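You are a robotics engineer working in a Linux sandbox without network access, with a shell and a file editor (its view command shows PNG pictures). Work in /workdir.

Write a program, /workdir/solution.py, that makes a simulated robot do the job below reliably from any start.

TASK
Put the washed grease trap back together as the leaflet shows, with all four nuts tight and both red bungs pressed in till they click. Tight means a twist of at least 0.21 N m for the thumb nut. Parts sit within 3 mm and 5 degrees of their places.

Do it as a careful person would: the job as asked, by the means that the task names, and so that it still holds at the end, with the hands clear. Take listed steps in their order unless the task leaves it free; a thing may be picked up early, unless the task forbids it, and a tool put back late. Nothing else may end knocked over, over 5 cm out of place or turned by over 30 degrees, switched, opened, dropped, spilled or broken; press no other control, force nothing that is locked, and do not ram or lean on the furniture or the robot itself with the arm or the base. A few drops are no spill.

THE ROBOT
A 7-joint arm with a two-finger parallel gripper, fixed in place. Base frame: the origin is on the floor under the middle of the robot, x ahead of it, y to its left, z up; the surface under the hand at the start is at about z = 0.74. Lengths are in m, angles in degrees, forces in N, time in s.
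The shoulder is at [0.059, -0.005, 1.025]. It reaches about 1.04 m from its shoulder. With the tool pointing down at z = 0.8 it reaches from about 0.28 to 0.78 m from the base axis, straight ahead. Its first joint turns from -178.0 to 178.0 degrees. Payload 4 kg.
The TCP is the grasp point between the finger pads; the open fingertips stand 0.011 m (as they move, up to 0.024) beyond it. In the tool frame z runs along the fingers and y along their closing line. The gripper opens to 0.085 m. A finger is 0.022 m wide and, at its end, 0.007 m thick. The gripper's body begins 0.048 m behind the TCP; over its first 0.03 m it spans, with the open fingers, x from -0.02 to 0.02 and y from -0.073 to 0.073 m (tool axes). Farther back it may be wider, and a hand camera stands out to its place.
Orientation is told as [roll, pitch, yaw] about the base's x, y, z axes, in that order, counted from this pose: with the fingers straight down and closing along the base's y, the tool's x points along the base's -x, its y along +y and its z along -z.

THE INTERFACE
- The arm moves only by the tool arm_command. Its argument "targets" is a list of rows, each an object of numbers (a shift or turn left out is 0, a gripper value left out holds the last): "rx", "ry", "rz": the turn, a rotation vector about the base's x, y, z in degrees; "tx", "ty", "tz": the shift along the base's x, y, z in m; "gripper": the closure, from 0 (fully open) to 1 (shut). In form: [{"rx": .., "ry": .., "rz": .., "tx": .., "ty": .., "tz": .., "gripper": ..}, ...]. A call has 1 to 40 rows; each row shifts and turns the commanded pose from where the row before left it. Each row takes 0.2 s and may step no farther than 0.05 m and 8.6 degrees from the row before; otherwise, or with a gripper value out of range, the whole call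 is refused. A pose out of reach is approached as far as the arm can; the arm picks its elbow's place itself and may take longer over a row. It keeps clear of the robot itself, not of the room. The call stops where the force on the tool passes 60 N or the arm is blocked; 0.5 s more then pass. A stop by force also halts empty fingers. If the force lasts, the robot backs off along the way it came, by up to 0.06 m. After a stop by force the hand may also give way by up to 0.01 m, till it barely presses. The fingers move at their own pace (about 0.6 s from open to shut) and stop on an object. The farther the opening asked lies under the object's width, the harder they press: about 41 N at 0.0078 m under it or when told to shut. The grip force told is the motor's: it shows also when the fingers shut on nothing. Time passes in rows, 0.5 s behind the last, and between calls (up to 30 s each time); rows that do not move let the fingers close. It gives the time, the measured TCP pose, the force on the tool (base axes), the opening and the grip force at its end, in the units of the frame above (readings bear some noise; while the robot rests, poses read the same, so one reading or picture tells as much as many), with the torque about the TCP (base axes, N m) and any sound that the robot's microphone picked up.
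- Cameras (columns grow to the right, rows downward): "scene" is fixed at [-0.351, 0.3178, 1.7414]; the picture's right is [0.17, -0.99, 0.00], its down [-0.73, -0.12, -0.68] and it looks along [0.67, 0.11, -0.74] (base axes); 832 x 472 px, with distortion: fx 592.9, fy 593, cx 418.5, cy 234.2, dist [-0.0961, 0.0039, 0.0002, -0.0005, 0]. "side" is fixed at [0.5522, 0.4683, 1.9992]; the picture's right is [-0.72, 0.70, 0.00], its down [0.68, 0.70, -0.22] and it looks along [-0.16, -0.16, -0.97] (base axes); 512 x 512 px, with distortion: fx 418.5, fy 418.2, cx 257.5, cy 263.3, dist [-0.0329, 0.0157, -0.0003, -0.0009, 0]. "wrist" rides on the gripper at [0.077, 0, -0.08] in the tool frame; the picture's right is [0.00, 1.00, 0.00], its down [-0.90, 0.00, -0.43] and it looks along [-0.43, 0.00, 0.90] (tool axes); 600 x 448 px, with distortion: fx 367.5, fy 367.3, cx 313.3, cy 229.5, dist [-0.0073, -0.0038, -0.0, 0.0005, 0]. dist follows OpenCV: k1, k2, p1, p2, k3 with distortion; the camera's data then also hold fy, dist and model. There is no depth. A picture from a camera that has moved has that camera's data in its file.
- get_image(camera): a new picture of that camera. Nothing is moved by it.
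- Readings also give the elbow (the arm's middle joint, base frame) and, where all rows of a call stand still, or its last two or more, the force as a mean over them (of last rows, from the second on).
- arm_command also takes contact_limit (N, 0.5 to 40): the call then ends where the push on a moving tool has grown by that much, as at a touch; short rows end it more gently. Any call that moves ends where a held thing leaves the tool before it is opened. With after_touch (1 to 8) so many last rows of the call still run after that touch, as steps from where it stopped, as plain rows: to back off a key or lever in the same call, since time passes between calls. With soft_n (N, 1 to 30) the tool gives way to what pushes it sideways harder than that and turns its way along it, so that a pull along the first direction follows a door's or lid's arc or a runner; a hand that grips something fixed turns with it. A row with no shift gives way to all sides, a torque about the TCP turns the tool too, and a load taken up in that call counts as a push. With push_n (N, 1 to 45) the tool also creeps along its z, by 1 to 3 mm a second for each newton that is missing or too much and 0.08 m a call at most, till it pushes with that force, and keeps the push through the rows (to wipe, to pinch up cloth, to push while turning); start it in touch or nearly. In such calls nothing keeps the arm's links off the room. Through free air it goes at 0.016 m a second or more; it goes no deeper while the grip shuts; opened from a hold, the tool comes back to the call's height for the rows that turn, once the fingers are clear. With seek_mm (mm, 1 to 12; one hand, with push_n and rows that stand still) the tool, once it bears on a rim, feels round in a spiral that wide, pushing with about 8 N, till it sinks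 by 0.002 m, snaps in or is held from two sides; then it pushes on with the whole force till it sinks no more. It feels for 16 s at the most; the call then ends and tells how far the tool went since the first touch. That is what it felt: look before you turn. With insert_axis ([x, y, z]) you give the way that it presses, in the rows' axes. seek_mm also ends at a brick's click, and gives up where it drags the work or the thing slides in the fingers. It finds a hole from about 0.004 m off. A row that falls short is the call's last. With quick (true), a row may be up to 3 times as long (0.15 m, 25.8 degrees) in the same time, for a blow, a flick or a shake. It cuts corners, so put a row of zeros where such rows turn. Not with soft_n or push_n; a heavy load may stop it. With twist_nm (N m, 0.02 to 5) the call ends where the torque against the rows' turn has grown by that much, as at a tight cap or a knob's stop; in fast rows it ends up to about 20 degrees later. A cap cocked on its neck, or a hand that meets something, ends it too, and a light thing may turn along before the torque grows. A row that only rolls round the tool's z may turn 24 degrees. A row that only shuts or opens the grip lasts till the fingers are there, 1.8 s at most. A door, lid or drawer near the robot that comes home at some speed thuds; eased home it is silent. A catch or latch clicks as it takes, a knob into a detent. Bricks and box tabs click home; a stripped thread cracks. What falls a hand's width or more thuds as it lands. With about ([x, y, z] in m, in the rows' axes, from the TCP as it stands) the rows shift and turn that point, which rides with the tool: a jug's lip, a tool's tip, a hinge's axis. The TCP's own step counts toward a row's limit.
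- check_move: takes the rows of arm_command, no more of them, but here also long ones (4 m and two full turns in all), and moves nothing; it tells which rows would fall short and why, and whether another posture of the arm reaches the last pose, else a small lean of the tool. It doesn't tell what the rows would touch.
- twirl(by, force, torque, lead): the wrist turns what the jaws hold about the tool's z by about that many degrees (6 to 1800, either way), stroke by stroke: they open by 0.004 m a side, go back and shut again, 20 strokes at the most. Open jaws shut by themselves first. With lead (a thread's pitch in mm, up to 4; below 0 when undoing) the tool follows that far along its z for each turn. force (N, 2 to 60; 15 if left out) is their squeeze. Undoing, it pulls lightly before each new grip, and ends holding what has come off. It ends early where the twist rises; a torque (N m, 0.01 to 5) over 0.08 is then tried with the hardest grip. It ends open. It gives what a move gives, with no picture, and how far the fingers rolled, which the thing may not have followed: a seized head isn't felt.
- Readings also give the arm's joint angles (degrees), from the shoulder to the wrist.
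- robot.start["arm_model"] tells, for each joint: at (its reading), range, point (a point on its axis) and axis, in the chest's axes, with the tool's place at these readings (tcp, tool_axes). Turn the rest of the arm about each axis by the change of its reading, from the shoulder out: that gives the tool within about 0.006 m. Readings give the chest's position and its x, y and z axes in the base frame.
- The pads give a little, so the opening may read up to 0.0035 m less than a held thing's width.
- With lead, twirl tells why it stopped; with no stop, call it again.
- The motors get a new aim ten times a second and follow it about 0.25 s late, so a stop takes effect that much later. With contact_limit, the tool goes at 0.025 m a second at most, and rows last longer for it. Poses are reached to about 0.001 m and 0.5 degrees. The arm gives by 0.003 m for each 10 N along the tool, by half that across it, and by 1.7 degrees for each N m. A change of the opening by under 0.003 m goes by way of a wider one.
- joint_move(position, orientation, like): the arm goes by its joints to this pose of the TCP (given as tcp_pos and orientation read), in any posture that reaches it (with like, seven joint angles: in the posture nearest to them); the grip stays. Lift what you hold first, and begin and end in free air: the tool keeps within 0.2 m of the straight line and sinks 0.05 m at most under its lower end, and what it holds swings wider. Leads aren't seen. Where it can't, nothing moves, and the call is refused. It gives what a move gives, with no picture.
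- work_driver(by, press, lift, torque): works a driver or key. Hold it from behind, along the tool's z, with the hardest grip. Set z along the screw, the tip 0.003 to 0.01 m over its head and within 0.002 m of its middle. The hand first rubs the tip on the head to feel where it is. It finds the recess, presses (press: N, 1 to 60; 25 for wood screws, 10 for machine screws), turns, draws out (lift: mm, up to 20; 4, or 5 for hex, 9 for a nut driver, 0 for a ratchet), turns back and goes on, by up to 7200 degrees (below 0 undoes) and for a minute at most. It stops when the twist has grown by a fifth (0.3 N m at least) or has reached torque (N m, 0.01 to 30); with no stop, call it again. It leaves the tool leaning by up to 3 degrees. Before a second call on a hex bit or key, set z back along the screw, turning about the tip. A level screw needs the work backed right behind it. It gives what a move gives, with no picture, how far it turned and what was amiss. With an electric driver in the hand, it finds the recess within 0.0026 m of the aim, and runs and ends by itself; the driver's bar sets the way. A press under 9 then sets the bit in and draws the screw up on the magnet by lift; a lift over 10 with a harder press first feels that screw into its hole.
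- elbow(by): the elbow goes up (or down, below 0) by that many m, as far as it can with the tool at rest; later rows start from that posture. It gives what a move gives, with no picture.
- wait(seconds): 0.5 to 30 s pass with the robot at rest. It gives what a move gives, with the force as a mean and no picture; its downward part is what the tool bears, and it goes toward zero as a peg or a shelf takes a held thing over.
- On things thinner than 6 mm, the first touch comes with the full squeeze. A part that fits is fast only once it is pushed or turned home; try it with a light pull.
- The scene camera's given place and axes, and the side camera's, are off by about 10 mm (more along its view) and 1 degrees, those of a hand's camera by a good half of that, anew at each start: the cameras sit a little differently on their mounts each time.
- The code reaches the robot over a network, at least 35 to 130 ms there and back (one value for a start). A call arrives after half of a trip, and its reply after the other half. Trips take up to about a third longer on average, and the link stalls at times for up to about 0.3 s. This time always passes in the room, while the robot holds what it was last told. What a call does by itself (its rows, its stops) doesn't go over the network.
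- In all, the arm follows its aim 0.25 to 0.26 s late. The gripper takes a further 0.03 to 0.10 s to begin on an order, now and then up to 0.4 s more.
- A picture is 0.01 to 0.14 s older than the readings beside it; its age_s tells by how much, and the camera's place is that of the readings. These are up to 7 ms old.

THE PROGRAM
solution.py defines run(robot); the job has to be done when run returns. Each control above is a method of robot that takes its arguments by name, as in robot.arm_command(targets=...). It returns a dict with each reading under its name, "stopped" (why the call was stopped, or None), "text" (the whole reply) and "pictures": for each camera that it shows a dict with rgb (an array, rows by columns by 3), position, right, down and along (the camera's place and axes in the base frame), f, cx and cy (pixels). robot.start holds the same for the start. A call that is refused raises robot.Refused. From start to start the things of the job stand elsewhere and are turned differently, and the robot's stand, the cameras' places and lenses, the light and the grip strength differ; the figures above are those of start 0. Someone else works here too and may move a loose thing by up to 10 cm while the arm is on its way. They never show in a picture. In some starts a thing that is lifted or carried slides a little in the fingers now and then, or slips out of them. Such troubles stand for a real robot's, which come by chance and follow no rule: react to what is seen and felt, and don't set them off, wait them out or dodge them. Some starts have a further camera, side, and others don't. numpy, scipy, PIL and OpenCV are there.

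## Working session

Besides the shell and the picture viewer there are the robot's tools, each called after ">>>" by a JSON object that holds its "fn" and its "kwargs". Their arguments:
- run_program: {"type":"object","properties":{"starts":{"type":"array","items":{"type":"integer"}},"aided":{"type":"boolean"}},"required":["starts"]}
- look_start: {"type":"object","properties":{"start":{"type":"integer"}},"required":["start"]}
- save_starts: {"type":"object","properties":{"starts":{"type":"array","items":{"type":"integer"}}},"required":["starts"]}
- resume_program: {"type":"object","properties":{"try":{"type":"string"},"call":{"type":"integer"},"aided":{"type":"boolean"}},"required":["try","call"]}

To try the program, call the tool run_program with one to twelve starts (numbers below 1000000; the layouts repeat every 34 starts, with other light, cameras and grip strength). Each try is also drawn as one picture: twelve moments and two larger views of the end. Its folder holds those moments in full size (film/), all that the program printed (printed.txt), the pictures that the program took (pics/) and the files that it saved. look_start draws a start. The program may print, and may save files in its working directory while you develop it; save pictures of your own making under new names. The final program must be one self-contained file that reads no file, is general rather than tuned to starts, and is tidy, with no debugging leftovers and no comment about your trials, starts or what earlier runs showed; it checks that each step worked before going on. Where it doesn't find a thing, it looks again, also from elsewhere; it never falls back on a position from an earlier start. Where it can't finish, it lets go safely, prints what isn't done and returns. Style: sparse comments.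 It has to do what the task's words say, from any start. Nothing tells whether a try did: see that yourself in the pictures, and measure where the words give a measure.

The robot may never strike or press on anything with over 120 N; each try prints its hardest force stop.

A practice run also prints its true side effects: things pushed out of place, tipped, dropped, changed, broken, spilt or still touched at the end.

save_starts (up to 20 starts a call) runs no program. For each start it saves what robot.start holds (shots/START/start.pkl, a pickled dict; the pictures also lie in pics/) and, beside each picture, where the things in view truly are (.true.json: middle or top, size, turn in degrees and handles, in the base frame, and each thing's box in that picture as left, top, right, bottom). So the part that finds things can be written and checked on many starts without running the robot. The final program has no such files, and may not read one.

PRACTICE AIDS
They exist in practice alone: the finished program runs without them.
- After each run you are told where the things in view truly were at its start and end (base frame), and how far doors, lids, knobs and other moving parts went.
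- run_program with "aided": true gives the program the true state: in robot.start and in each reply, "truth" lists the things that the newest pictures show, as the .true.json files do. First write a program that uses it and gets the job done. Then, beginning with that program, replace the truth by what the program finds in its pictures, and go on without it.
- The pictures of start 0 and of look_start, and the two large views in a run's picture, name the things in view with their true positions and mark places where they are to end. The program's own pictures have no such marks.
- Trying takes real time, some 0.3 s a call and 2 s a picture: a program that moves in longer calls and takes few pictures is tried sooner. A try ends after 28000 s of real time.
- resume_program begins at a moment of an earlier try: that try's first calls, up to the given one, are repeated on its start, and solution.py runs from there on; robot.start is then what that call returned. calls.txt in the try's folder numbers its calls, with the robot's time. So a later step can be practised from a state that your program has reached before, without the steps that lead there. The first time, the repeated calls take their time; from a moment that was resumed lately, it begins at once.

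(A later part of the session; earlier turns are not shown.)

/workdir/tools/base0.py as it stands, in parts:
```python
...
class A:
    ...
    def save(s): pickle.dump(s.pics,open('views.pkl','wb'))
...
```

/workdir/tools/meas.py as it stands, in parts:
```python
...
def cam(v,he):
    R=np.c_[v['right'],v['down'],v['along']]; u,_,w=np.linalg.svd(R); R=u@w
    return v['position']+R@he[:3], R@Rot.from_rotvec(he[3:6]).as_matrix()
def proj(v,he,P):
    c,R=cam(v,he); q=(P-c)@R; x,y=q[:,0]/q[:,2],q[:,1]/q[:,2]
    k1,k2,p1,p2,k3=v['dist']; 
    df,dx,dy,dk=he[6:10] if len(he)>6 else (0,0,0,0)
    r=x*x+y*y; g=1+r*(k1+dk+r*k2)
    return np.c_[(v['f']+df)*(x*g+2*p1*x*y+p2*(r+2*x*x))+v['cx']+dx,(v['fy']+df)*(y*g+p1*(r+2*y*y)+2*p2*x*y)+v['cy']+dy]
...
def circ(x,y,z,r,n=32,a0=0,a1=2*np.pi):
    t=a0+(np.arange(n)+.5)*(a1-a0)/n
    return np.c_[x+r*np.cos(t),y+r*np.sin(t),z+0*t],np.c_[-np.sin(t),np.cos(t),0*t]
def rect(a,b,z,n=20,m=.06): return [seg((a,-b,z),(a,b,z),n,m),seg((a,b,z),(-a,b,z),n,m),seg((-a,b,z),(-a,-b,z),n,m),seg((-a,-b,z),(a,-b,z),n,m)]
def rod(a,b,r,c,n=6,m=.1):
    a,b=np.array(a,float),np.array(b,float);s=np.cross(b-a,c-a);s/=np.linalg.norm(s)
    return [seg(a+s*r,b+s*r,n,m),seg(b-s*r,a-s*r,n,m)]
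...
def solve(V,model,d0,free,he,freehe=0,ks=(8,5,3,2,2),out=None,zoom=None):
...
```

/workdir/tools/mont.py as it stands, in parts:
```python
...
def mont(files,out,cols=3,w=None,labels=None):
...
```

>>> {"fn": "run_program", "kwargs": {"starts": [1], "aided": true}}

```text
start 1: the program ran to its end; ended at 96 s after 85 calls; force stops 0; side effects: none; picture: runs/006_start1/film.png
truly, at the start (base frame, m): grease trap tank middle [0.562, 0.001, 0.808], turned 67.0 degrees; strainer basket middle [0.415, -0.298, 0.794], turned -4.0 degrees; slotted black baffle middle [0.545, -0.303, 0.795], turned -4.0 degrees; blue weir baffle middle [0.498, -0.3, 0.795], turned -4.0 degrees; orange outlet baffle middle [0.593, -0.306, 0.795], turned -4.0 degrees; enzyme cartridge middle [0.473, -0.535, 0.784], turned 94.0 degrees; white standpipe middle [0.415, -0.43, 0.777], turned 71.0 degrees; grey trap bell middle [0.322, -0.321, 0.777], turned -60.0 degrees; grease trap lid middle [0.619, 0.363, 0.777], turned -166.0 degrees; nylon collar middle [0.379, -0.064, 0.748], turned -38.0 degrees; nylon collar middle [0.307, -0.113, 0.748], turned 52.0 degrees; nylon collar middle [0.332, 0.08, 0.748], turned 165.0 degrees; nylon collar middle [0.372, -0.014, 0.748], turned -127.0 degrees; thumb nut middle [0.271, -0.042, 0.747], turned 150.0 degrees; thumb nut middle [0.325, 0.038, 0.751], turned 13.0 degrees; thumb nut middle [0.282, 0.22, 0.747], turned -47.0 degrees
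truly, at the end (base frame, m): grease trap tank middle [0.562, 0.001, 0.808], turned 67.0 degrees; strainer basket middle [0.415, -0.298, 0.794], turned -4.0 degrees; slotted black baffle middle [0.545, -0.303, 0.795], turned -4.0 degrees; blue weir baffle middle [0.498, -0.3, 0.795], turned -4.0 degrees; orange outlet baffle middle [0.593, -0.306, 0.795], turned -4.0 degrees; enzyme cartridge middle [0.473, -0.535, 0.784], turned 94.0 degrees; white standpipe middle [0.415, -0.43, 0.777], turned 71.0 degrees; grey trap bell middle [0.322, -0.321, 0.777], turned -60.0 degrees; grease trap lid middle [0.619, 0.364, 0.777], turned -166.0 degrees; nylon collar middle [0.379, -0.064, 0.748], turned -38.0 degrees; nylon collar middle [0.307, -0.113, 0.748], turned 52.0 degrees; nylon collar middle [0.332, 0.08, 0.748], turned 165.0 degrees; nylon collar middle [0.372, -0.014, 0.748], turned -127.0 degrees; thumb nut middle [0.271, -0.042, 0.747], turned 150.0 degrees; thumb nut middle [0.325, 0.038, 0.751], turned 13.0 degrees; thumb nut middle [0.282, 0.22, 0.747], turned -47.0 degrees
: 0, 'foot_top_z': [0.74, 0.755]}], 'pictures': {}}
{'stopped': None, 'text': 'every row is in reach', 'every row is in reach': '', 'truth': [{'name': 'grease trap tank', 'centre': [0.562, 0.001, 0.808], 'size': [0.312, 0.166, 0.136], 'yaw': 67.0, 'tilt': 0, 'foot_top_z': [0.74, 0.876]}, {'name': 'strainer basket', 'centre': [0.415, -0.298, 0.794], 'size': [0.071, 0.138, 0.1], 'yaw': -4.0, 'tilt': 0, 'foot_top_z': [0.744, 0.844]}, {'name': 'slotted black baffle', 'centre': [0.545, -0.303, 0.795], 'size': [0.004, 0.142, 0.102], 'yaw': -4.0, 'tilt': 0, 'foot_top_z': [0.744, 0.846]}, {'name': 'blue weir baffle', 'centre': [0.498, -0.3, 0.795], 'size': [0.004, 0.142, 0.102], 'yaw': -4.0, 'tilt':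 0, 'foot_top_z': [0.744, 0.846]}, {'name': 'orange outlet baffle', 'centre': [0.593, -0.306, 0.795], 'size': [0.004, 0.142, 0.102], 'yaw': -4.0, 'tilt': 1, 'foot_top_z': [0.744, 0.846]}, {'name': 'enzyme cartridge', 'centre': [0.473, -0.535, 0.784], 'size': [0.025, 0.025, 0.088], 'yaw': 94.0, 'tilt': 0, 'foot_top_z': [0.74, 0.828]}, {'name': 'white standpipe', 'centre': [0.415, -0.43, 0.777], 'size': [0.032, 0.032, 0.066], 'yaw': 71.0, 'tilt': 0, 'foot_top_z': [0.744, 0.81]}, {'name': 'grey trap bell', 'centre': [0.322, -0.321, 0.777], 'size': [0.056, 0.056, 0.066], 'yaw': -60.0, 'tilt': 0, 'foot_top_z': [0.744, 0.81]}, {'name': 'grease trap lid', 'centre': [0.619, 0.364, 0.777], 'size': [0.312, 0.166, 0.043], 'yaw': -166.0, 'tilt': 1, 'foot_top_z': [0.752, 0.801]}, {'name': 'nylon collar', 'centre': [0.379, -0.064, 0.748], 'size': [0.018, 0.018, 0.009], 'yaw': -38.0, 'tilt': 0, 'foot_top_z': [0.744, 0.753]}, {'name': 'nylon collar', 'centre': [0.307, -0.113, 0.748], 'size': [0.018, 0.018, 0.009], 'yaw': 52.0, 'tilt': 0, 'foot_top_z': [0.744, 0.753]}, {'name': 'nylon collar', 'centre': [0.332, 0.08, 0.748], 'size': [0.018, 0.018, 0.009], 'yaw': 165.0, 'tilt': 0, 'foot_top_z': [0.744, 0.753]}, {'name': 'nylon collar', 'centre': [0.372, -0.014, 0.748], 'size': [0.018, 0.018, 0.009], 'yaw': -127.0, 'tilt': 0, 'foot_top_z': [0.744, 0.753]}, {'name': 'thumb nut', 'centre': [0.271, -0.042, 0.747], 'size': [0.028, 0.028, 0.015], 'yaw': 150.0, 'tilt': 0, 'foot_top_z': [0.74, 0.755]}, {'name': 'thumb nut', 'centre': [0.325, 0.038, 0.751], 'size': [0.028, 0.028, 0.015], 'yaw': 13.0, 'tilt': 0, 'foot_top_z': [0.744, 0.759]}, {'name': 'thumb nut', 'centre': [0.282, 0.22, 0.747], 'size': [0.028, 0.028, 0.015], 'yaw': -47.0, 'tilt': 0, 'foot_top_z': [0.74, 0.755]}], 'pictures': {}}
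```

```bash
cd /workdir; cut -c1-230 runs/006_start1/printed.txt | sed 's/0.0851 //; s/None//; s/{}//; s/\[\]//' | grep -v "^go \[0.45 0.2  0.78" | grep -v "^chest\|^elbow\|^joint"
```

```text
go [ 0.45 -0.05  1.  ] -> 3.0 [0.4498, -0.0497, 1.0004] [0.2, 0.2, 90.2] [5.4, 14.3, 16.2, 99.1, -4.1, 67.3, -77.9] [0.7, -0.2, -0.3]  
wait 4.1 [0.4497, -0.0497, 1.0003] [0.2, 0.1, 90.0] [0.2, 0.2, -0.4] [0.02, 0.04, 0.02] 0.1  {'mean force': [-0.12, -0.06, 0.01]}
wait 5.2 [0.4497, -0.0497, 1.0003] [0.2, 0.1, 90.0] [-0.8, 0.2, -0.4] [0.02, -0.02, 0.02] 0.0  {'mean force': [0.0, 0.02, 0.03]}
wait 6.3 [0.4497, -0.0497, 1.0003] [0.2, 0.1, 90.0] [0.5, 0.2, -0.5] [0.0, 0.05, 0.03] 0.0  {'mean force': [0.12, -0.08, -0.3]}
wait 7.5 [0.4497, -0.0497, 1.0003] [0.2, 0.1, 90.0] [-0.1, 0.4, 0.2] [0.03, -0.02, -0.03] 0.1  {'mean force': [0.1, 0.03, -0.04]}
zero 8.5 [0.4497, -0.0497, 1.0003] [0.2, 0.1, 90.0] [0.3, 0.7, 0.3] [0.01, 0.0, -0.01] 0.1  {'mean force': [-0.14, -0.18, 0.22]}
tx 0.0003 9.5 [0.4497, -0.0497, 1.0003] [0.2, 0.1, 90.0] [-0.4, 1.2, -0.3] [0.02, -0.02, 0.0] 0.1  
tx 0.0003 10.6 [0.4505, -0.0491, 1.0004] [0.2, 0.1, 90.0] [0.1, 0.7, 0.2] [0.02, 0.02, -0.01] 0.1  
tx 0.0003 11.6 [0.4505, -0.0491, 1.0004] [0.2, 0.1, 90.0] [-0.2, 0.2, 0.5] [0.01, -0.02, -0.03] 0.0  
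tx -0.0005 12.6 [0.4505, -0.0491, 1.0004] [0.2, 0.1, 90.0] [0.7, -0.5, 0.4] [0.06, 0.01, -0.04] 0.2  
tx 0.001 13.6 [0.4513, -0.0499, 1.0003] [0.2, 0.1, 90.0] [-0.4, 0.6, -0.7] [0.0, -0.03, -0.03] 0.2  
tx -0.001 14.6 [0.4503, -0.049, 1.0003] [0.2, 0.1, 90.0] [-0.6, -0.4, 0.2] [-0.02, -0.02, 0.01] 0.1  
tx 0.002 15.7 [0.4519, -0.0492, 1.0002] [0.2, 0.1, 90.0] [0.2, -0.6, -0.1] [0.0, -0.02, -0.01] 0.0  
tx -0.002 16.7 [0.4504, -0.0491, 1.0001] [0.2, 0.1, 90.0] [0.8, -0.1, 0.2] [0.03, 0.02, -0.01] 0.0  
rz 0.2 17.7 [0.4504, -0.0492, 1.0] [0.2, 0.1, 90.0] [-0.2, 0.3, 0.6] [-0.03, 0.05, 0.0] 0.0  
rz 0.2 18.7 [0.4504, -0.0492, 1.0] [0.2, 0.1, 90.5] [0.0, 0.0, 0.1] [0.01, 0.04, -0.04] 0.0  
rz -0.4 19.8 [0.4498, -0.0497, 1.0001] [0.2, 0.1, 90.0] [-0.7, 1.1, 0.4] [-0.03, -0.03, 0.03] 0.1  
go [ 0.45 -0.05  1.  ] -> 20.6 [0.4504, -0.0493, 1.0004] [-0.2, -0.2, 90.0] [5.2, 14.2, 16.2, 99.3, -4.5, 67.0, -77.8] [-0.3, -0.3, -0.5]  
go [ 0.45 -0.05  1.  ] -> 21.4 [0.4502, -0.0506, 1.0005] [0.2, 0.1, 90.0] [5.3, 14.4, 16.2, 99.0, -4.2, 67.4, -77.9] [-0.7, 0.2, 0.4]  
go [ 0.45 -0.05  1.  ] -> 22.2 [0.4497, -0.05, 0.9988] [-0.3, -0.2, 90.0] [5.2, 14.1, 16.2, 99.6, -4.5, 66.6, -77.6] [-0.7, 0.1, 0.1]  
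go [0.5749 0.0313 1.034 ] -> 23.9 [0.5749, 0.0318, 1.0352] [0.1, 25.2, 66.8] [26.2, 41.7, 26.1, 55.2, 5.2, 98.3, -117.2] [-0.9, -0.7, 0.4]  
w 25.5 [0.5749, 0.0318, 1.0351] [0.2, 25.1, 66.9] [-0.2, 0.0, -0.1] [0.0, -0.03, -0.01] 0.1  {'mean force': [0.05, -0.07, 0.1]}
go [ 0.5417 -0.0467  0.9899] -> 27.0 [0.5418, -0.0475, 0.9895] [-0.1, 0.2, 67.3] [8.0, 26.9, 21.3, 83.3, -9.7, 71.6, -98.5] [-0.6, -0.3, 1.0]  
w 28.7 [0.5417, -0.0478, 0.9896] [-0.1, 0.4, 67.2] [0.6, -0.7, -0.6] [0.0, -0.01, -0.01] 0.0  {'mean force': [0.0, 0.01, -0.15]}
go [ 0.6018 -0.0159  0.9718] -> 31.8 [0.6019, -0.0145, 0.971] [0.1, -0.3, 156.8] [-1.6, 35.1, 0.1, 71.3, -0.1, 73.9, -21.4] [0.1, 0.4, 0.7]  
w 33.4 [0.6019, -0.0144, 0.9711] [0.0, -0.2, 156.9] [0.4, 1.6, 0.3] [0.03, -0.01, -0.03] 0.2  {'mean force': [-0.07, 0.06, 0.08]}
go [0.5314 0.014  0.994 ] -> 35.0 [0.5309, 0.0143, 0.9948] [0.0, 24.9, 157.2] [14.6, 11.8, 5.3, 109.1, 19.1, 39.4, -45.1] [-0.4, 0.5, -0.3]  
w 36.6 [0.5312, 0.0143, 0.9947] [0.1, 24.8, 157.2] [-0.1, 0.5, 0.0] [-0.05, -0.01, -0.02] 0.0  {'mean force': [-0.02, -0.05, -0.1]}
go [0.531  0.0142 0.934 ] -> 37.8 [0.532, 0.014, 0.9344] [0.0, 25.2, 156.6] [16.8, 17.2, 8.0, 115.4, 23.9, 28.2, -52.2] [-0.4, -0.5, 0.0]  
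w 39.4 [0.5316, 0.0139, 0.9342] [-0.1, 25.2, 156.6] [-0.2, -0.4, 0.5] [-0.02, -0.01, 0.01] 0.1  {'mean force': [0.07, -0.02, -0.09]}
go [ 0.6154 -0.0217  1.1406] -> 41.5 [0.615, -0.0228, 1.1401] [-0.3, 9.9, 157.0] [0.4, 27.4, 1.9, 54.0, 2.5, 89.3, -21.5] [-0.1, -0.7, 0.0]  
w 43.2 [0.6151, -0.0227, 1.14] [-0.3, 9.9, 157.0] [0.4, 0.1, -0.4] [-0.01, 0.02, -0.03] 0.0  {'mean force': [0.18, -0.18, 0.27]}
go [0.5823 0.0487 0.9899] -> 46.3 [0.5831, 0.0499, 0.9893] [0.3, -0.1, -112.8] [-4.8, 33.1, -18.3, 73.3, 10.5, 74.9, 53.9] [0.5, -0.4, -0.3]  
w 48.0 [0.5832, 0.0504, 0.9896] [0.3, 0.0, -112.9] [-0.2, 0.0, 0.3] [0.03, -0.01, -0.03] 0.1  {'mean force': [0.18, -0.07, -0.02]}
go [ 0.5492 -0.0292  1.054 ] -> 49.6 [0.5491, -0.0294, 1.0545] [0.3, 25.0, -112.9] [-36.7, 24.5, -27.0, 82.1, -14.4, 71.3, 83.4] [-0.1, 0.1, 0.2]  
w 51.3 [0.5492, -0.0292, 1.0544] [0.2, 24.9, -112.9] [0.1, -0.7, 0.0] [-0.01, 0.0, -0.01] 0.0  {'mean force': [-0.11, 0.06, 0.03]}
go [0.5085 0.0237 0.9674] -> 54.4 [0.5079, 0.0242, 0.9679] [-0.4, -4.9, -22.9] [-23.8, 26.0, -41.4, 95.7, 22.8, 62.4, 132.7] [0.1, 0.6, 0.0]  
w 56.0 [0.5078, 0.0239, 0.9679] [-0.4, -4.8, -23.1] [0.0, -0.3, -1.9] [0.0, 0.0, 0.0] 0.0  {'mean force': [-0.15, 0.09, 0.1]}
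go [0.45 0.2  1.  ] -> 60.4 [0.4504, 0.2, 1.0006] [-0.1, -0.1, -160.0] [16.8, 21.0, -14.2, 89.9, 5.3, 69.9, -12.0] [0.4, 0.4, -0.1]  
go [0.45 0.2  0.8 ] -> 62.0 [0.4503, 0.2002, 0.7995] [0.3, 0.0, -160.0] [20.2, 37.5, -10.2, 106.4, 10.7, 37.1, -16.9] [0.0, 0.4, -0.7]  
g 0 62.9 [0.4503, 0.2, 0.8] [0.3, 0.1, -160.0] [-0.3, 0.1, -0.3] [-0.01, 0.02, -0.02] 0.0  {'mean force': [0.2, 0.18, -0.14]}
go [0.45 0.2  0.74] -> 65.9 [0.4489, 0.1997, 0.7509] [0.1, 0.0, -160.0] [21.4, 43.0, -8.4, 108.1, 11.9, 29.6, -17.9] [-1.0, -1.1, 1.5] stopped in row 2: the force on the tool changed by as much as was asked; the commanded p
t: 65.9
tcp_pos: [0.4489, 0.1997, 0.7509]
orientation: [0.1, 0.0, -160.0]
wrist_force: [-1.0, -1.1, 1.5]
torque: [0.06, 0.04, 0.0]
finger_gap: 0.0851
grip_force: 0.2
stopped in row 2: the force on the tool changed by as much as was asked; the commanded pose now lies on the row's line, as far along as the tool got
w 67.1 [0.4489, 0.1997, 0.751] [0.2, 0.1, -160.0] [-0.9, -0.5, 1.2] [0.05, 0.07, 0.05] 0.3  {'mean force': [-0.28, -0.97, 1.05]}
z 68.3 [0.449, 0.1997, 0.7507] [0.0, 0.1, -159.9] [-1.4, -1.7, 4.3] [0.13, 0.06, 0.03] 0.4  {'mean force': [-1.05, -1.03, 4.17]}
z 69.5 [0.449, 0.1998, 0.7507] [0.0, 0.1, -159.9] [-1.9, -1.9, 8.9] [0.09, 0.09, 0.04] 0.0854 0.6  {'mean force': [-2.21, -1.86, 8.85]}
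g 0.25 71.4 [0.4504, 0.2, 0.7759] [0.2, 0.1, -160.0] [0.2, -0.4, 0.5] [0.03, 0.02, 0.01] 0.0641 0.1  {'mean force': [-0.02, -0.1, 0.26]}
g 0.5 72.7 [0.4504, 0.2, 0.776] [0.2, 0.1, -160.0] [-0.5, 0.8, 1.3] [0.01, -0.01, -0.02] 0.0419 0.0  {'mean force': [0.02, 0.16, 0.01]}
go [0.45 0.2  0.74] -> 74.4 [0.4503, 0.1999, 0.7622] [0.2, 0.1, -160.0] [21.2, 41.7, -8.7, 107.7, 11.5, 31.4, -17.6] [0.6, -0.8, 1.2] 0.0424 stopped in row 1: the force on the tool changed by as much as was asked; the commanded po
w 75.5 [0.4503, 0.1999, 0.7623] [0.2, 0.1, -160.0] [-0.6, 0.6, 0.1] [-0.01, 0.02, 0.0] 0.0424 0.0  {'mean force': [-0.01, -0.17, 0.31]}
z 76.7 [0.4504, 0.1998, 0.7621] [0.1, 0.1, -160.0] [-2.1, -0.9, 4.1] [0.07, 0.09, 0.05] 0.0424 0.7  {'mean force': [-1.1, -0.84, 4.03]}
z 78.0 [0.4503, 0.1999, 0.762] [0.1, 0.1, -160.0] [-1.7, -0.6, 8.4] [0.03, 0.08, 0.05] 0.0428 0.5  {'mean force': [-1.72, -1.36, 8.48]}
g 0.65 79.8 [0.4494, 0.2005, 0.7758] [0.2, 0.2, -160.0] [-0.5, -0.3, 0.3] [-0.02, -0.04, 0.0] 0.0299 0.0  {'mean force': [0.11, 0.14, 0.19]}
g 0.8 81.0 [0.4494, 0.2005, 0.7759] [0.2, 0.2, -160.0] [0.7, -0.5, 0.0] [0.01, 0.04, 0.03] 0.0171 0.0  {'mean force': [-0.12, 0.01, -0.01]}
go [0.45 0.2  0.74] -> 82.6 [0.4495, 0.2004, 0.7641] [0.2, 0.1, -160.0] [21.4, 41.4, -8.6, 107.8, 11.4, 31.6, -17.6] [-0.2, -0.8, 1.1] 0.0171 stopped in row 1: the force on the tool changed by as much as was asked; the commanded p
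w 83.7 [0.4497, 0.2005, 0.7642] [0.2, 0.1, -160.0] [-0.2, -0.3, 0.0] [-0.01, 0.04, 0.02] 0.0171 0.0  {'mean force': [-0.3, -0.36, 0.11]}
z 84.9 [0.4497, 0.2005, 0.7641] [0.2, 0.1, -160.0] [0.1, -0.2, 4.4] [0.06, 0.08, 0.03] 0.0171 0.1  {'mean force': [-1.21, -0.52, 3.89]}
z 86.1 [0.4498, 0.2004, 0.764] [0.1, 0.1, -160.0] [-3.1, -0.9, 9.2] [-0.01, 0.11, 0.0] 0.0171 0.1  {'mean force': [-2.78, -0.14, 8.64]}
g 0.9 88.0 [0.4498, 0.1998, 0.7767] [0.2, 0.2, -160.1] [0.4, -0.1, 1.4] [-0.01, 0.01, 0.01] 0.0084 0.1  {'mean force': [0.1, -0.06, 0.07]}
g 1 89.2 [0.4498, 0.1998, 0.7768] [0.2, 0.2, -160.1] [0.4, 0.6, -0.4] [0.02, 0.01, -0.02] 0.0 21.4  {'mean force': [-0.07, -0.08, 0.28]}
go [0.45 0.2  0.74] -> 90.8 [0.4497, 0.1999, 0.7638] [0.2, 0.1, -160.1] [21.3, 41.5, -8.5, 107.8, 11.3, 31.5, -17.5] [-1.1, 0.5, 0.9] 0.0 stopped in row 1: the force on the tool changed by as much as was asked; the commanded pose 
w 91.9 [0.4499, 0.1998, 0.7638] [0.2, 0.2, -160.1] [0.4, 0.3, 0.8] [-0.02, -0.01, -0.01] 0.0 21.7  {'mean force': [-0.22, -0.01, 0.25]}
z 93.1 [0.45, 0.1998, 0.7638] [0.2, 0.1, -160.1] [-1.3, 0.6, 4.3] [-0.04, 0.06, 0.02] 0.0 21.5  {'mean force': [-1.23, -0.58, 4.32]}
z 94.4 [0.45, 0.1998, 0.7637] [0.2, 0.1, -160.1] [-2.4, -1.2, 8.6] [-0.02, 0.09, -0.02] 0.0 21.8  {'mean force': [-1.96, -1.07, 8.39]}
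{'stopped': , 'text': 'would fall short: row 1 (row 1: joint 4 at its end (1 is at the shoulder); short by 0.184 m and 0.0 degrees; no clear posture reaches the last pose from here)', 'would fall short': 'row 1 (row 1: joint 4
{'stopped': , 'text': 'every row is in reach', 'every row is in reach': '', 'truth': [{'name': 'grease trap tank', 'centre': [0.562, 0.001, 0.808], 'size': [0.312, 0.166, 0.136], 'yaw': 67.0, 'tilt': 0, 'foot_top_z': [0.74, 0.
```

```bash
cd /workdir
cat > /tmp/m2.py <<'E'
import sys;sys.path.insert(0,'tools')
from meas import *
V=pickle.load(open('runs/006_start1/views.pkl','rb'))[:9]
def tank(d,c):
    L=rect(d['a'],d['b'],0,30)
    L=[l+(ok,) for l,ok in zip(L,[c[0]<d['a'],c[1]<d['b'],c[0]>-d['a'],c[1]>-d['b']])]
    if 'ia' in d:
        L+=rect(d['ia'],d['ib'],0)
        for sx in(-1,1):
            for sy in(-1,1): L+=rod((sx*d['sx'],sy*d['sy'],0.002),(sx*d['sx'],sy*d['sy'],0.018),d['sr'],c)
    return L
d,he=solve(V,tank,dict(x=.562,y=.001,z=.854,yaw=np.radians(67),a=.156,b=.083),['x','y','z','yaw'],np.zeros(10),6,ks=(14,10,6,3,2))
d['z']=.856
d,he=solve(V,tank,d,['x','y','yaw'],he,6,ks=(3,2))
d,he=solve(V,tank,d,['x','y','z','yaw','a','b'],he,6,ks=(3,2))
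d.update(ia=.127,ib=.072,sx=.142,sy=.055,sr=.004)
d,he=solve(V,tank,d,['x','y','z','yaw','a','b','ia','ib','sx','sy','sr'],he,6,ks=(4,3,2,2))
solve(V,tank,d,['x','y','z','yaw','a','b','ia','ib','sx','sy','sr'],he,10,ks=(2,2))
for gam in (1.5,2.2):
    W=[dict(v,rgb=(v['rgb']/255.)**gam*255*gam) for v in V]
    print(gam);d,he=solve(W,tank,d,['x','y','z','yaw','a','b','ia','ib','sx','sy','sr'],he,6,ks=(2,2))
np.save('v/he1.npy',he)
# rectified views of the inside
R=Rot.from_euler('z',d['yaw']).as_matrix();t=np.array([d['x'],d['y'],.74])
def rectify(v,o,ex,ey,w,h,s=.00025):
    g=np.mgrid[:int(h/s),:int(w/s)]*s;P=(np.array(o)+g[1][...,None]*ex+g[0][...,None]*ey)
    u=proj(v,he,P.reshape(-1,3)@R.T+t).reshape(*P.shape[:2],2).astype(np.float32)
    im=cv2.remap(v['rgb'],u[...,0],u[...,1],cv2.INTER_CUBIC)[...,::-1].copy()
    im=np.clip(im*(170/np.percentile(im,90)),0,255).astype(np.uint8)
    im[::40,::4]=(0,0,255);im[::4,::40]=(0,0,255);return im
mont([rectify(V[2],(-.06,.072,.12),np.array([1,0,0]),np.array([0,0,-1]),.13,.12),rectify(V[1],(-.05,.08,.12),np.array([0,-1,0]),np.array([0,0,-1]),.16,.12),rectify(V[4],(-.06,.08,.095),np.array([1,0,0]),np.array([0,-1,0]),.13,.16)],'v/a.png',3)
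E
python3 /tmp/m2.py
```

```text
{'x': 562.13, 'y': 1.1, 'z': 858.07, 'yaw': 66.81} med [0.15, 0.12, 0.27, 0.16, 0.23, 0.22, 0.22, 0.12, 0.23]
he [-3.82 -2.9  -1.69] [-0.794  0.413 -0.152] [0. 0. 0. 0.]
{'x': 562.14, 'y': 1.09, 'yaw': 66.76} med [0.21, 0.14, 0.15, 0.16, 0.29, 0.13, 0.25, 0.14, 0.62]
he [-3.79 -3.    0.5 ] [-0.795  0.408 -0.104] [0. 0. 0. 0.]
{'x': 562.15, 'y': 1.09, 'z': 858.13, 'yaw': 66.85, 'a': 156.11, 'b': 82.97} med [0.11, 0.12, 0.4, 0.13, 0.18, 0.22, 0.22, 0.12, 0.2]
he [-3.84 -2.91 -1.82] [-0.799  0.415 -0.201] [0. 0. 0. 0.]
{'x': 562.21, 'y': 1.11, 'z': 856.63, 'yaw': 66.82, 'a': 155.93, 'b': 82.87, 'ia': 126.74, 'ib': 71.69, 'sx': 142.59, 'sy': 54.89, 'sr': 3.94} med [0.21, 0.28, 0.27, 0.23, 0.35, 0.22, 0.36, 0.28, 0.35]
he [-3.82 -2.86  0.04] [-0.788  0.416 -0.166] [0. 0. 0. 0.]
{'x': 562.21, 'y': 1.11, 'z': 855.61, 'yaw': 66.87, 'a': 154.25, 'b': 81.96, 'ia': 125.35, 'ib': 70.82, 'sx': 141.12, 'sy': 54.27, 'sr': 3.9} med [0.2, 0.29, 0.29, 0.22, 0.32, 0.18, 0.28, 0.29, 0.29]
he [-3.77 -2.97  1.28] [-0.798  0.448 -0.209] [ 3.8902e+00  2.9900e-01 -9.3500e-02 -1.2000e-03]
1.5
{'x': 562.19, 'y': 1.11, 'z': 856.51, 'yaw': 66.85, 'a': 156.06, 'b': 83.0, 'ia': 126.7, 'ib': 71.6, 'sx': 142.58, 'sy': 54.91, 'sr': 3.88} med [0.21, 0.27, 0.26, 0.21, 0.38, 0.22, 0.3, 0.26, 0.25]
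he [-3.89 -2.88  0.06] [-0.792  0.429 -0.197] [0. 0. 0. 0.]
2.2
{'x': 562.19, 'y': 1.11, 'z': 856.49, 'yaw': 66.88, 'a': 156.22, 'b': 83.15, 'ia': 126.69, 'ib': 71.58, 'sx': 142.63, 'sy': 54.95, 'sr': 3.8} med [0.22, 0.26, 0.29, 0.19, 0.4, 0.21, 0.31, 0.25, 0.27]
he [-3.93 -2.91 -0.07] [-0.796  0.433 -0.228] [0. 0. 0. 0.]
```

View /workdir/v/a.png

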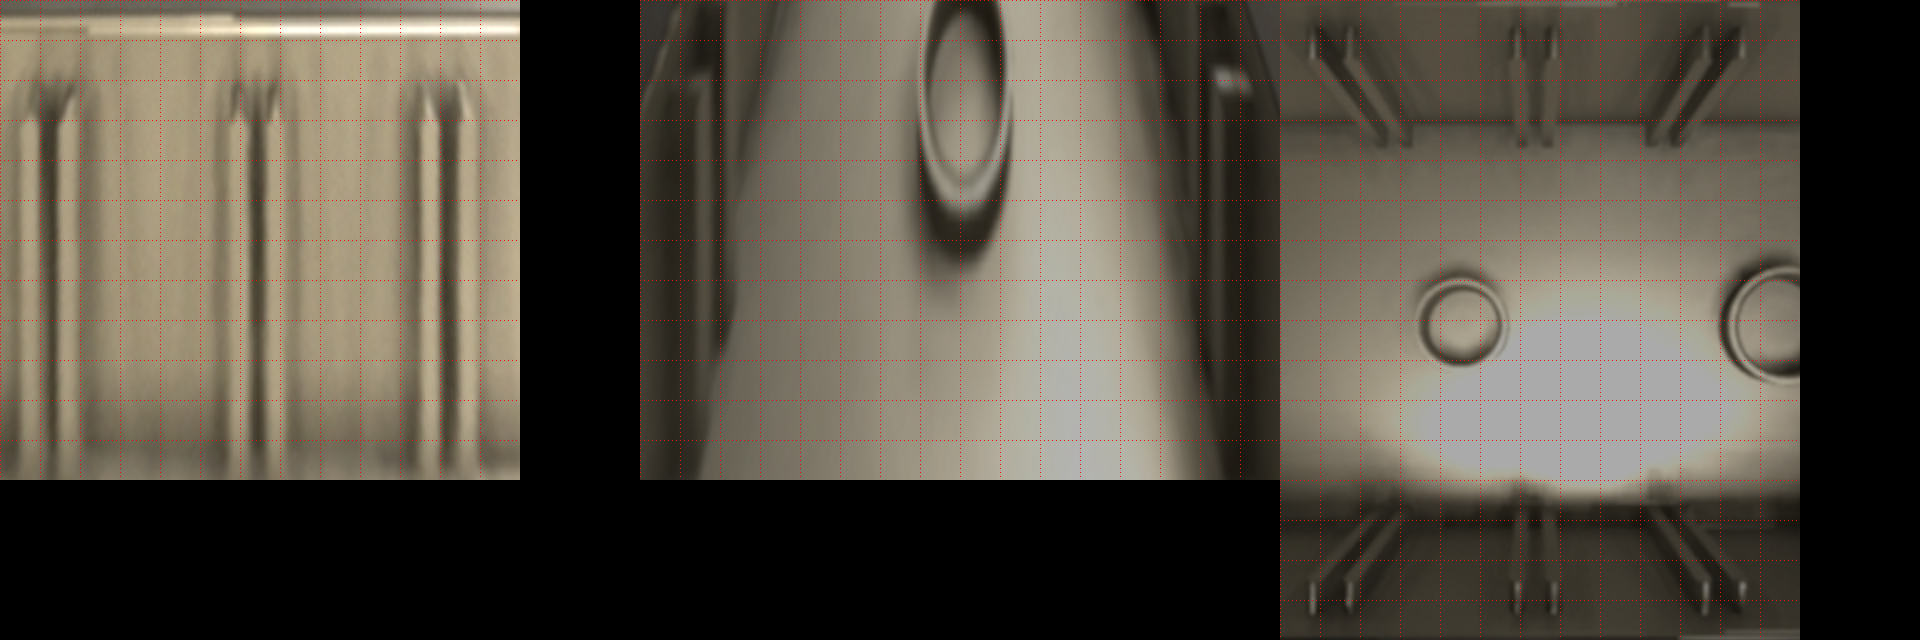

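```bash
cd /workdir; cat >> tools/meas.py <<'E'
def arc(x,y,z,r,c,side,n=24):
    """side +1: near half, -1: far half, 0: all"""
    P,T=circ(x,y,z,r,n);N=np.c_[T[:,1],-T[:,0]];f=((c[:2]-P[:,:2])*N).sum(1)
    return P,T,(f*side>=0)
def edges_vis(a,b,z,c,sign,n=20,m=.06):
    return [l+(bool(ok)==(sign>0),) for l,ok in zip(rect(a,b,z,n,m),[c[0]<a,c[1]<b,c[0]>-a,c[1]>-b])]
E
cat > /tmp/m3.py <<'E'
import sys;sys.path.insert(0,'tools')
from meas import *
V=pickle.load(open('runs/006_start1/views.pkl','rb'))[:9]
U=pickle.load(open('runs/005_start1/views.pkl','rb'))
def tank(d,c):
    L=edges_vis(d['a'],d['b'],0,c,1,30)+edges_vis(d['a'],d['b'],-d['th'],c,-1,30)+edges_vis(d['ia'],d['ib'],0,c,-1,30)
    for sx in(-1,1):
        for sy in(-1,1): L+=rod((sx*d['sx'],sy*d['sy'],0.002),(sx*d['sx'],sy*d['sy'],0.016),d['sr'],c)+[arc(sx*d['sx'],sy*d['sy'],d['sh'],d['tr'],c,-1,12),arc(sx*d['sx'],sy*d['sy'],0,d['sr'],c,1,12)]
    return L
he=np.load('v/he1.npy')
d=dict(x=.5622,y=.0011,z=.8575,yaw=np.radians(66.85),a=.156,b=.083,ia=.127,ib=.072,sx=.1425,sy=.055,sr=.004,th=.003,sh=.019,tr=.0035)
d,he=solve(V,tank,d,list(d),he,6,ks=(3,2,2,1.5));np.save('v/he1.npy',he)
solve(V,tank,d,list(d),he,10,ks=(1.5,))
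def sock(d,c): return [arc(d['p'],d['q'],d['h'],d['ro'],c,0),arc(d['p'],d['q'],d['h'],d['ri'],c,0)]
for p,ro,ri,o in [(-.022,.0145,.012,'a'),(.092,.0195,.017,'b')]:
    e=dict(d,z=.74,p=p,q=0,h=.016,ro=ro,ri=ri);solve(V[:6],sock,e,['p','q','h','ro','ri'],he,ks=(2,1.5,1.2,1),out=f'v/s{o}.png',zoom=200)
def lid(d,c):
    L=edges_vis(d['a'],d['b'],0,c,1)+edges_vis(d['a'],d['b'],-d['th'],c,-1)
    for sx in(-1,1):
        for sy in(-1,1): L+=[arc(sx*d['sx'],sy*d['sy'],0,d['hr'],c,1,16),arc(sx*d['sx'],sy*d['sy'],0,d['hr'],c,-1,16)]
        L+=[arc(sx*d['px']+d['po'],0,d['ph'],d['pi'],c,0),arc(sx*d['px']+d['po'],0,d['ph'],d['pr'],c,0)]
        L+=rod((sx*d['hl'],0,.008),(sx*d['hl'],0,.025),d['r'],c)
    return L+rod((-.032,0,d['hh']),(.032,0,d['hh']),d['r'],c,12)
e=dict(x=.619,y=.363,z=.760,yaw=np.radians(-166),rx=0,ry=0,a=.156,b=.083,th=.003,sx=.1425,sy=.055,hr=.005,px=.088,po=0,ph=.004,pi=.012,pr=.0165,hl=.04,r=.0045,hh=.036)
e,_=solve(U[26:28],lid,e,['x','y','z','yaw','rx','ry'],he,ks=(8,5,3))
e,_=solve(U[26:28],lid,e,list(e),he,ks=(3,3,2,2),out='v/lid.png',zoom=500)
def basket(d,c):
    return rect(d['a'],d['b'],d['h'],12,.12)+rod((0,-.055,d['hh']),(0,.055,d['hh']),d['r'],c,12)+edges_vis(d['a0'],d['b0'],0.001,c,-1,10,.15)
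e=dict(x=.415,y=-.298,z=.744,yaw=np.radians(-4),a=.035,b=.068,h=.07,hh=.097,r=.003,a0=.034,b0=.067)
solve([U[i] for i in(14,15,16,19)],basket,e,[k for k in e if k!='z'],he,ks=(8,5,3,2),out='v/bas.png',zoom=330)
def bell(d,c): return [arc(0,0,d['h'],d['r'],c,0),arc(0,0,0,d['r'],c,1),arc(0,0,d['H'],d['k'],c,-1),arc(0,0,d['h2'],d['k'],c,1)]+rod((0,0,0),(0,0,d['h']),d['r'],c)+rod((0,0,.05),(0,0,.064),d['k'],c)
e=dict(x=.322,y=-.321,z=.744,h=.042,r=.028,H=.065,k=.007,h2=.046)
solve([U[i] for i in(15,16,21)],bell,e,[k for k in e if k!='z'],he,ks=(6,4,3,2),out='v/bel.png',zoom=250)
def tube(d,c): return [arc(0,0,d['h'],d['r'],c,-1),arc(0,0,d['h0'],d['r'],c,1),arc(0,0,d['h'],d['ri'],c,0)]+rod((0,0,d['h0']),(0,0,d['h']),d['r'],c)
solve([U[i] for i in(14,19,20)],tube,dict(x=.415,y=-.43,z=.744,h=.066,h0=0,r=.016,ri=.013),['x','y','h','r','ri'],he,ks=(5,3,2),out='v/pip.png',zoom=250)
solve([U[i] for i in(23,24,25)],tube,dict(x=.332,y=.08,z=.744,h=.009,h0=0,r=.009,ri=.0045),['x','y','h','h0','r','ri'],he,ks=(4,3,2),out='v/col.png',zoom=200)
solve([U[i] for i in(23,24,25)],tube,dict(x=.325,y=.038,z=.744,h=.014,h0=0,r=.014,ri=.004),['x','y','h','h0','r','ri'],he,ks=(4,3,2),out='v/nut.png',zoom=200)
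def bung(d,c): return [arc(0,0,d['h'],d['r'],c,-1),arc(0,0,d['h0'],d['r'],c,1)]+rod((0,0,d['h0']),(0,0,d['h']),d['r'],c)
c,R=cam(U[22],he);r=R@np.array([(599-388/1.1-313.3)/367.5,(447-111/1.1-229.5)/367.5,1]);p=c+r*(.764-c[2])/r[2]
solve([U[i] for i in(22,23,24)],bung,dict(x=p[0],y=p[1],z=.744,h=.022,h0=.01,r=.015),['x','y','h','h0','r'],he,ks=(6,4,3,2),out='v/bun.png',zoom=200)
def cart(d,c): return [arc(0,0,d['h'],d['r'],c,-1),arc(0,0,d['h0'],d['r'],c,1),arc(0,0,0,d['r0'],c,1)]+rod((0,0,d['h0']),(0,0,d['h']),d['r'],c)+rod((0,0,0),(0,0,.06),d['r0'],c)
solve([U[i] for i in(20,11,19)],cart,dict(x=.473,y=-.535,z=.74,h=.088,h0=.07,r=.0125,r0=.011),['x','y','h','h0','r','r0'],he,ks=(6,4,3,2))
ims=[cv2.imread(f'v/{n}.png') for n in 'sa sb col nut bun bel pip lid'.split()]
o=np.zeros((1000,1800,3),np.uint8)
for im,(x,y) in zip(ims,[(0,0),(600,0),(1200,0),(1200,200),(1200,400),(0,400),(0,660),(760,620)]): im=im[:1000-y,:1800-x];o[y:y+im.shape[0],x:x+im.shape[1]]=im
cv2.imwrite('v/a.png',o)
E
python3 /tmp/m3.py
```

```text
{'x': 562.18, 'y': 1.06, 'z': 858.43, 'yaw': 66.93, 'a': 156.0, 'b': 82.89, 'ia': 127.6, 'ib': 72.73, 'sx': 143.55, 'sy': 55.3, 'sr': 3.91, 'th': 5.55, 'sh': 19.21, 'tr': 3.1} med [0.16, 0.18, 0.3, 0.17, 0.25, 0.26, 0.28, 0.21, 0.28]
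he [-4.08 -2.91 -1.94] [-0.799  0.456 -0.265] [0. 0. 0. 0.]
{'x': 562.19, 'y': 1.06, 'z': 857.78, 'yaw': 66.87, 'a': 155.13, 'b': 82.4, 'ia': 126.86, 'ib': 72.19, 'sx': 142.76, 'sy': 54.97, 'sr': 3.9, 'th': 5.05, 'sh': 19.18, 'tr': 3.13} med [0.14, 0.16, 0.3, 0.19, 0.22, 0.22, 0.25, 0.22, 0.28]
he [-4.07 -3.03 -1.05] [-0.803  0.43  -0.21 ] [ 1.8859e+00 -2.0780e-01 -1.5160e-01 -1.3000e-03]
{'p': -21.65, 'q': 0.37, 'h': 12.22, 'ro': 14.29, 'ri': 11.79} med [0.18, 0.35, 0.47, 0.09, 0.47, 0.48]
{'p': 89.9, 'q': 0.05, 'h': 23.03, 'ro': 20.08, 'ri': 17.74} med [0.18, 0.45, 0.18, 0.12, 0.23, 0.18]
{'x': 619.3, 'y': 363.28, 'z': 760.18, 'yaw': -165.77, 'rx': -0.22, 'ry': -0.76} med [0.44, 0.57]
{'x': 619.32, 'y': 363.26, 'z': 759.33, 'yaw': -165.81, 'rx': -0.58, 'ry': -0.78, 'a': 156.41, 'b': 82.99, 'th': 0.02, 'sx': 143.45, 'sy': 55.05, 'hr': 4.8, 'px': 88.11, 'po': -0.02, 'ph': 5.85, 'pi': 12.89, 'pr': 16.52, 'hl': 40.07, 'r': 4.59, 'hh': 39.76} med [0.26, 0.18]
{'x': 414.91, 'y': -297.7, 'yaw': -3.64, 'a': 34.71, 'b': 68.68, 'h': 69.58, 'hh': 97.19, 'r': 2.98, 'a0': 32.25, 'b0': 65.12} med [0.34, 0.17, 0.23, 0.23]
{'x': 321.95, 'y': -321.27, 'h': 44.11, 'r': 27.04, 'H': 66.13, 'k': 7.69, 'h2': 46.06} med [0.32, 0.68, 0.42]
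{'x': 415.61, 'y': -430.58, 'h': 66.23, 'r': 16.15, 'ri': 12.95} med [0.17, 0.28, 1.0]
{'x': 332.33, 'y': 80.27, 'h': 9.1, 'h0': 0.99, 'r': 9.15, 'ri': 4.09} med [0.24, 0.26, 0.55]
{'x': 325.18, 'y': 37.96, 'h': 15.64, 'h0': 0.14, 'r': 13.95, 'ri': 4.37} med [0.39, 0.28, 0.35]
{'x': 384.86, 'y': 112.75, 'h': 20.96, 'h0': 8.79, 'r': 15.95} med [0.41, 0.36, 0.31]
{'x': 473.56, 'y': -535.3, 'h': 88.3, 'h0': 71.68, 'r': 12.4, 'r0': 11.78} med [0.32, 0.26, 0.35]
```

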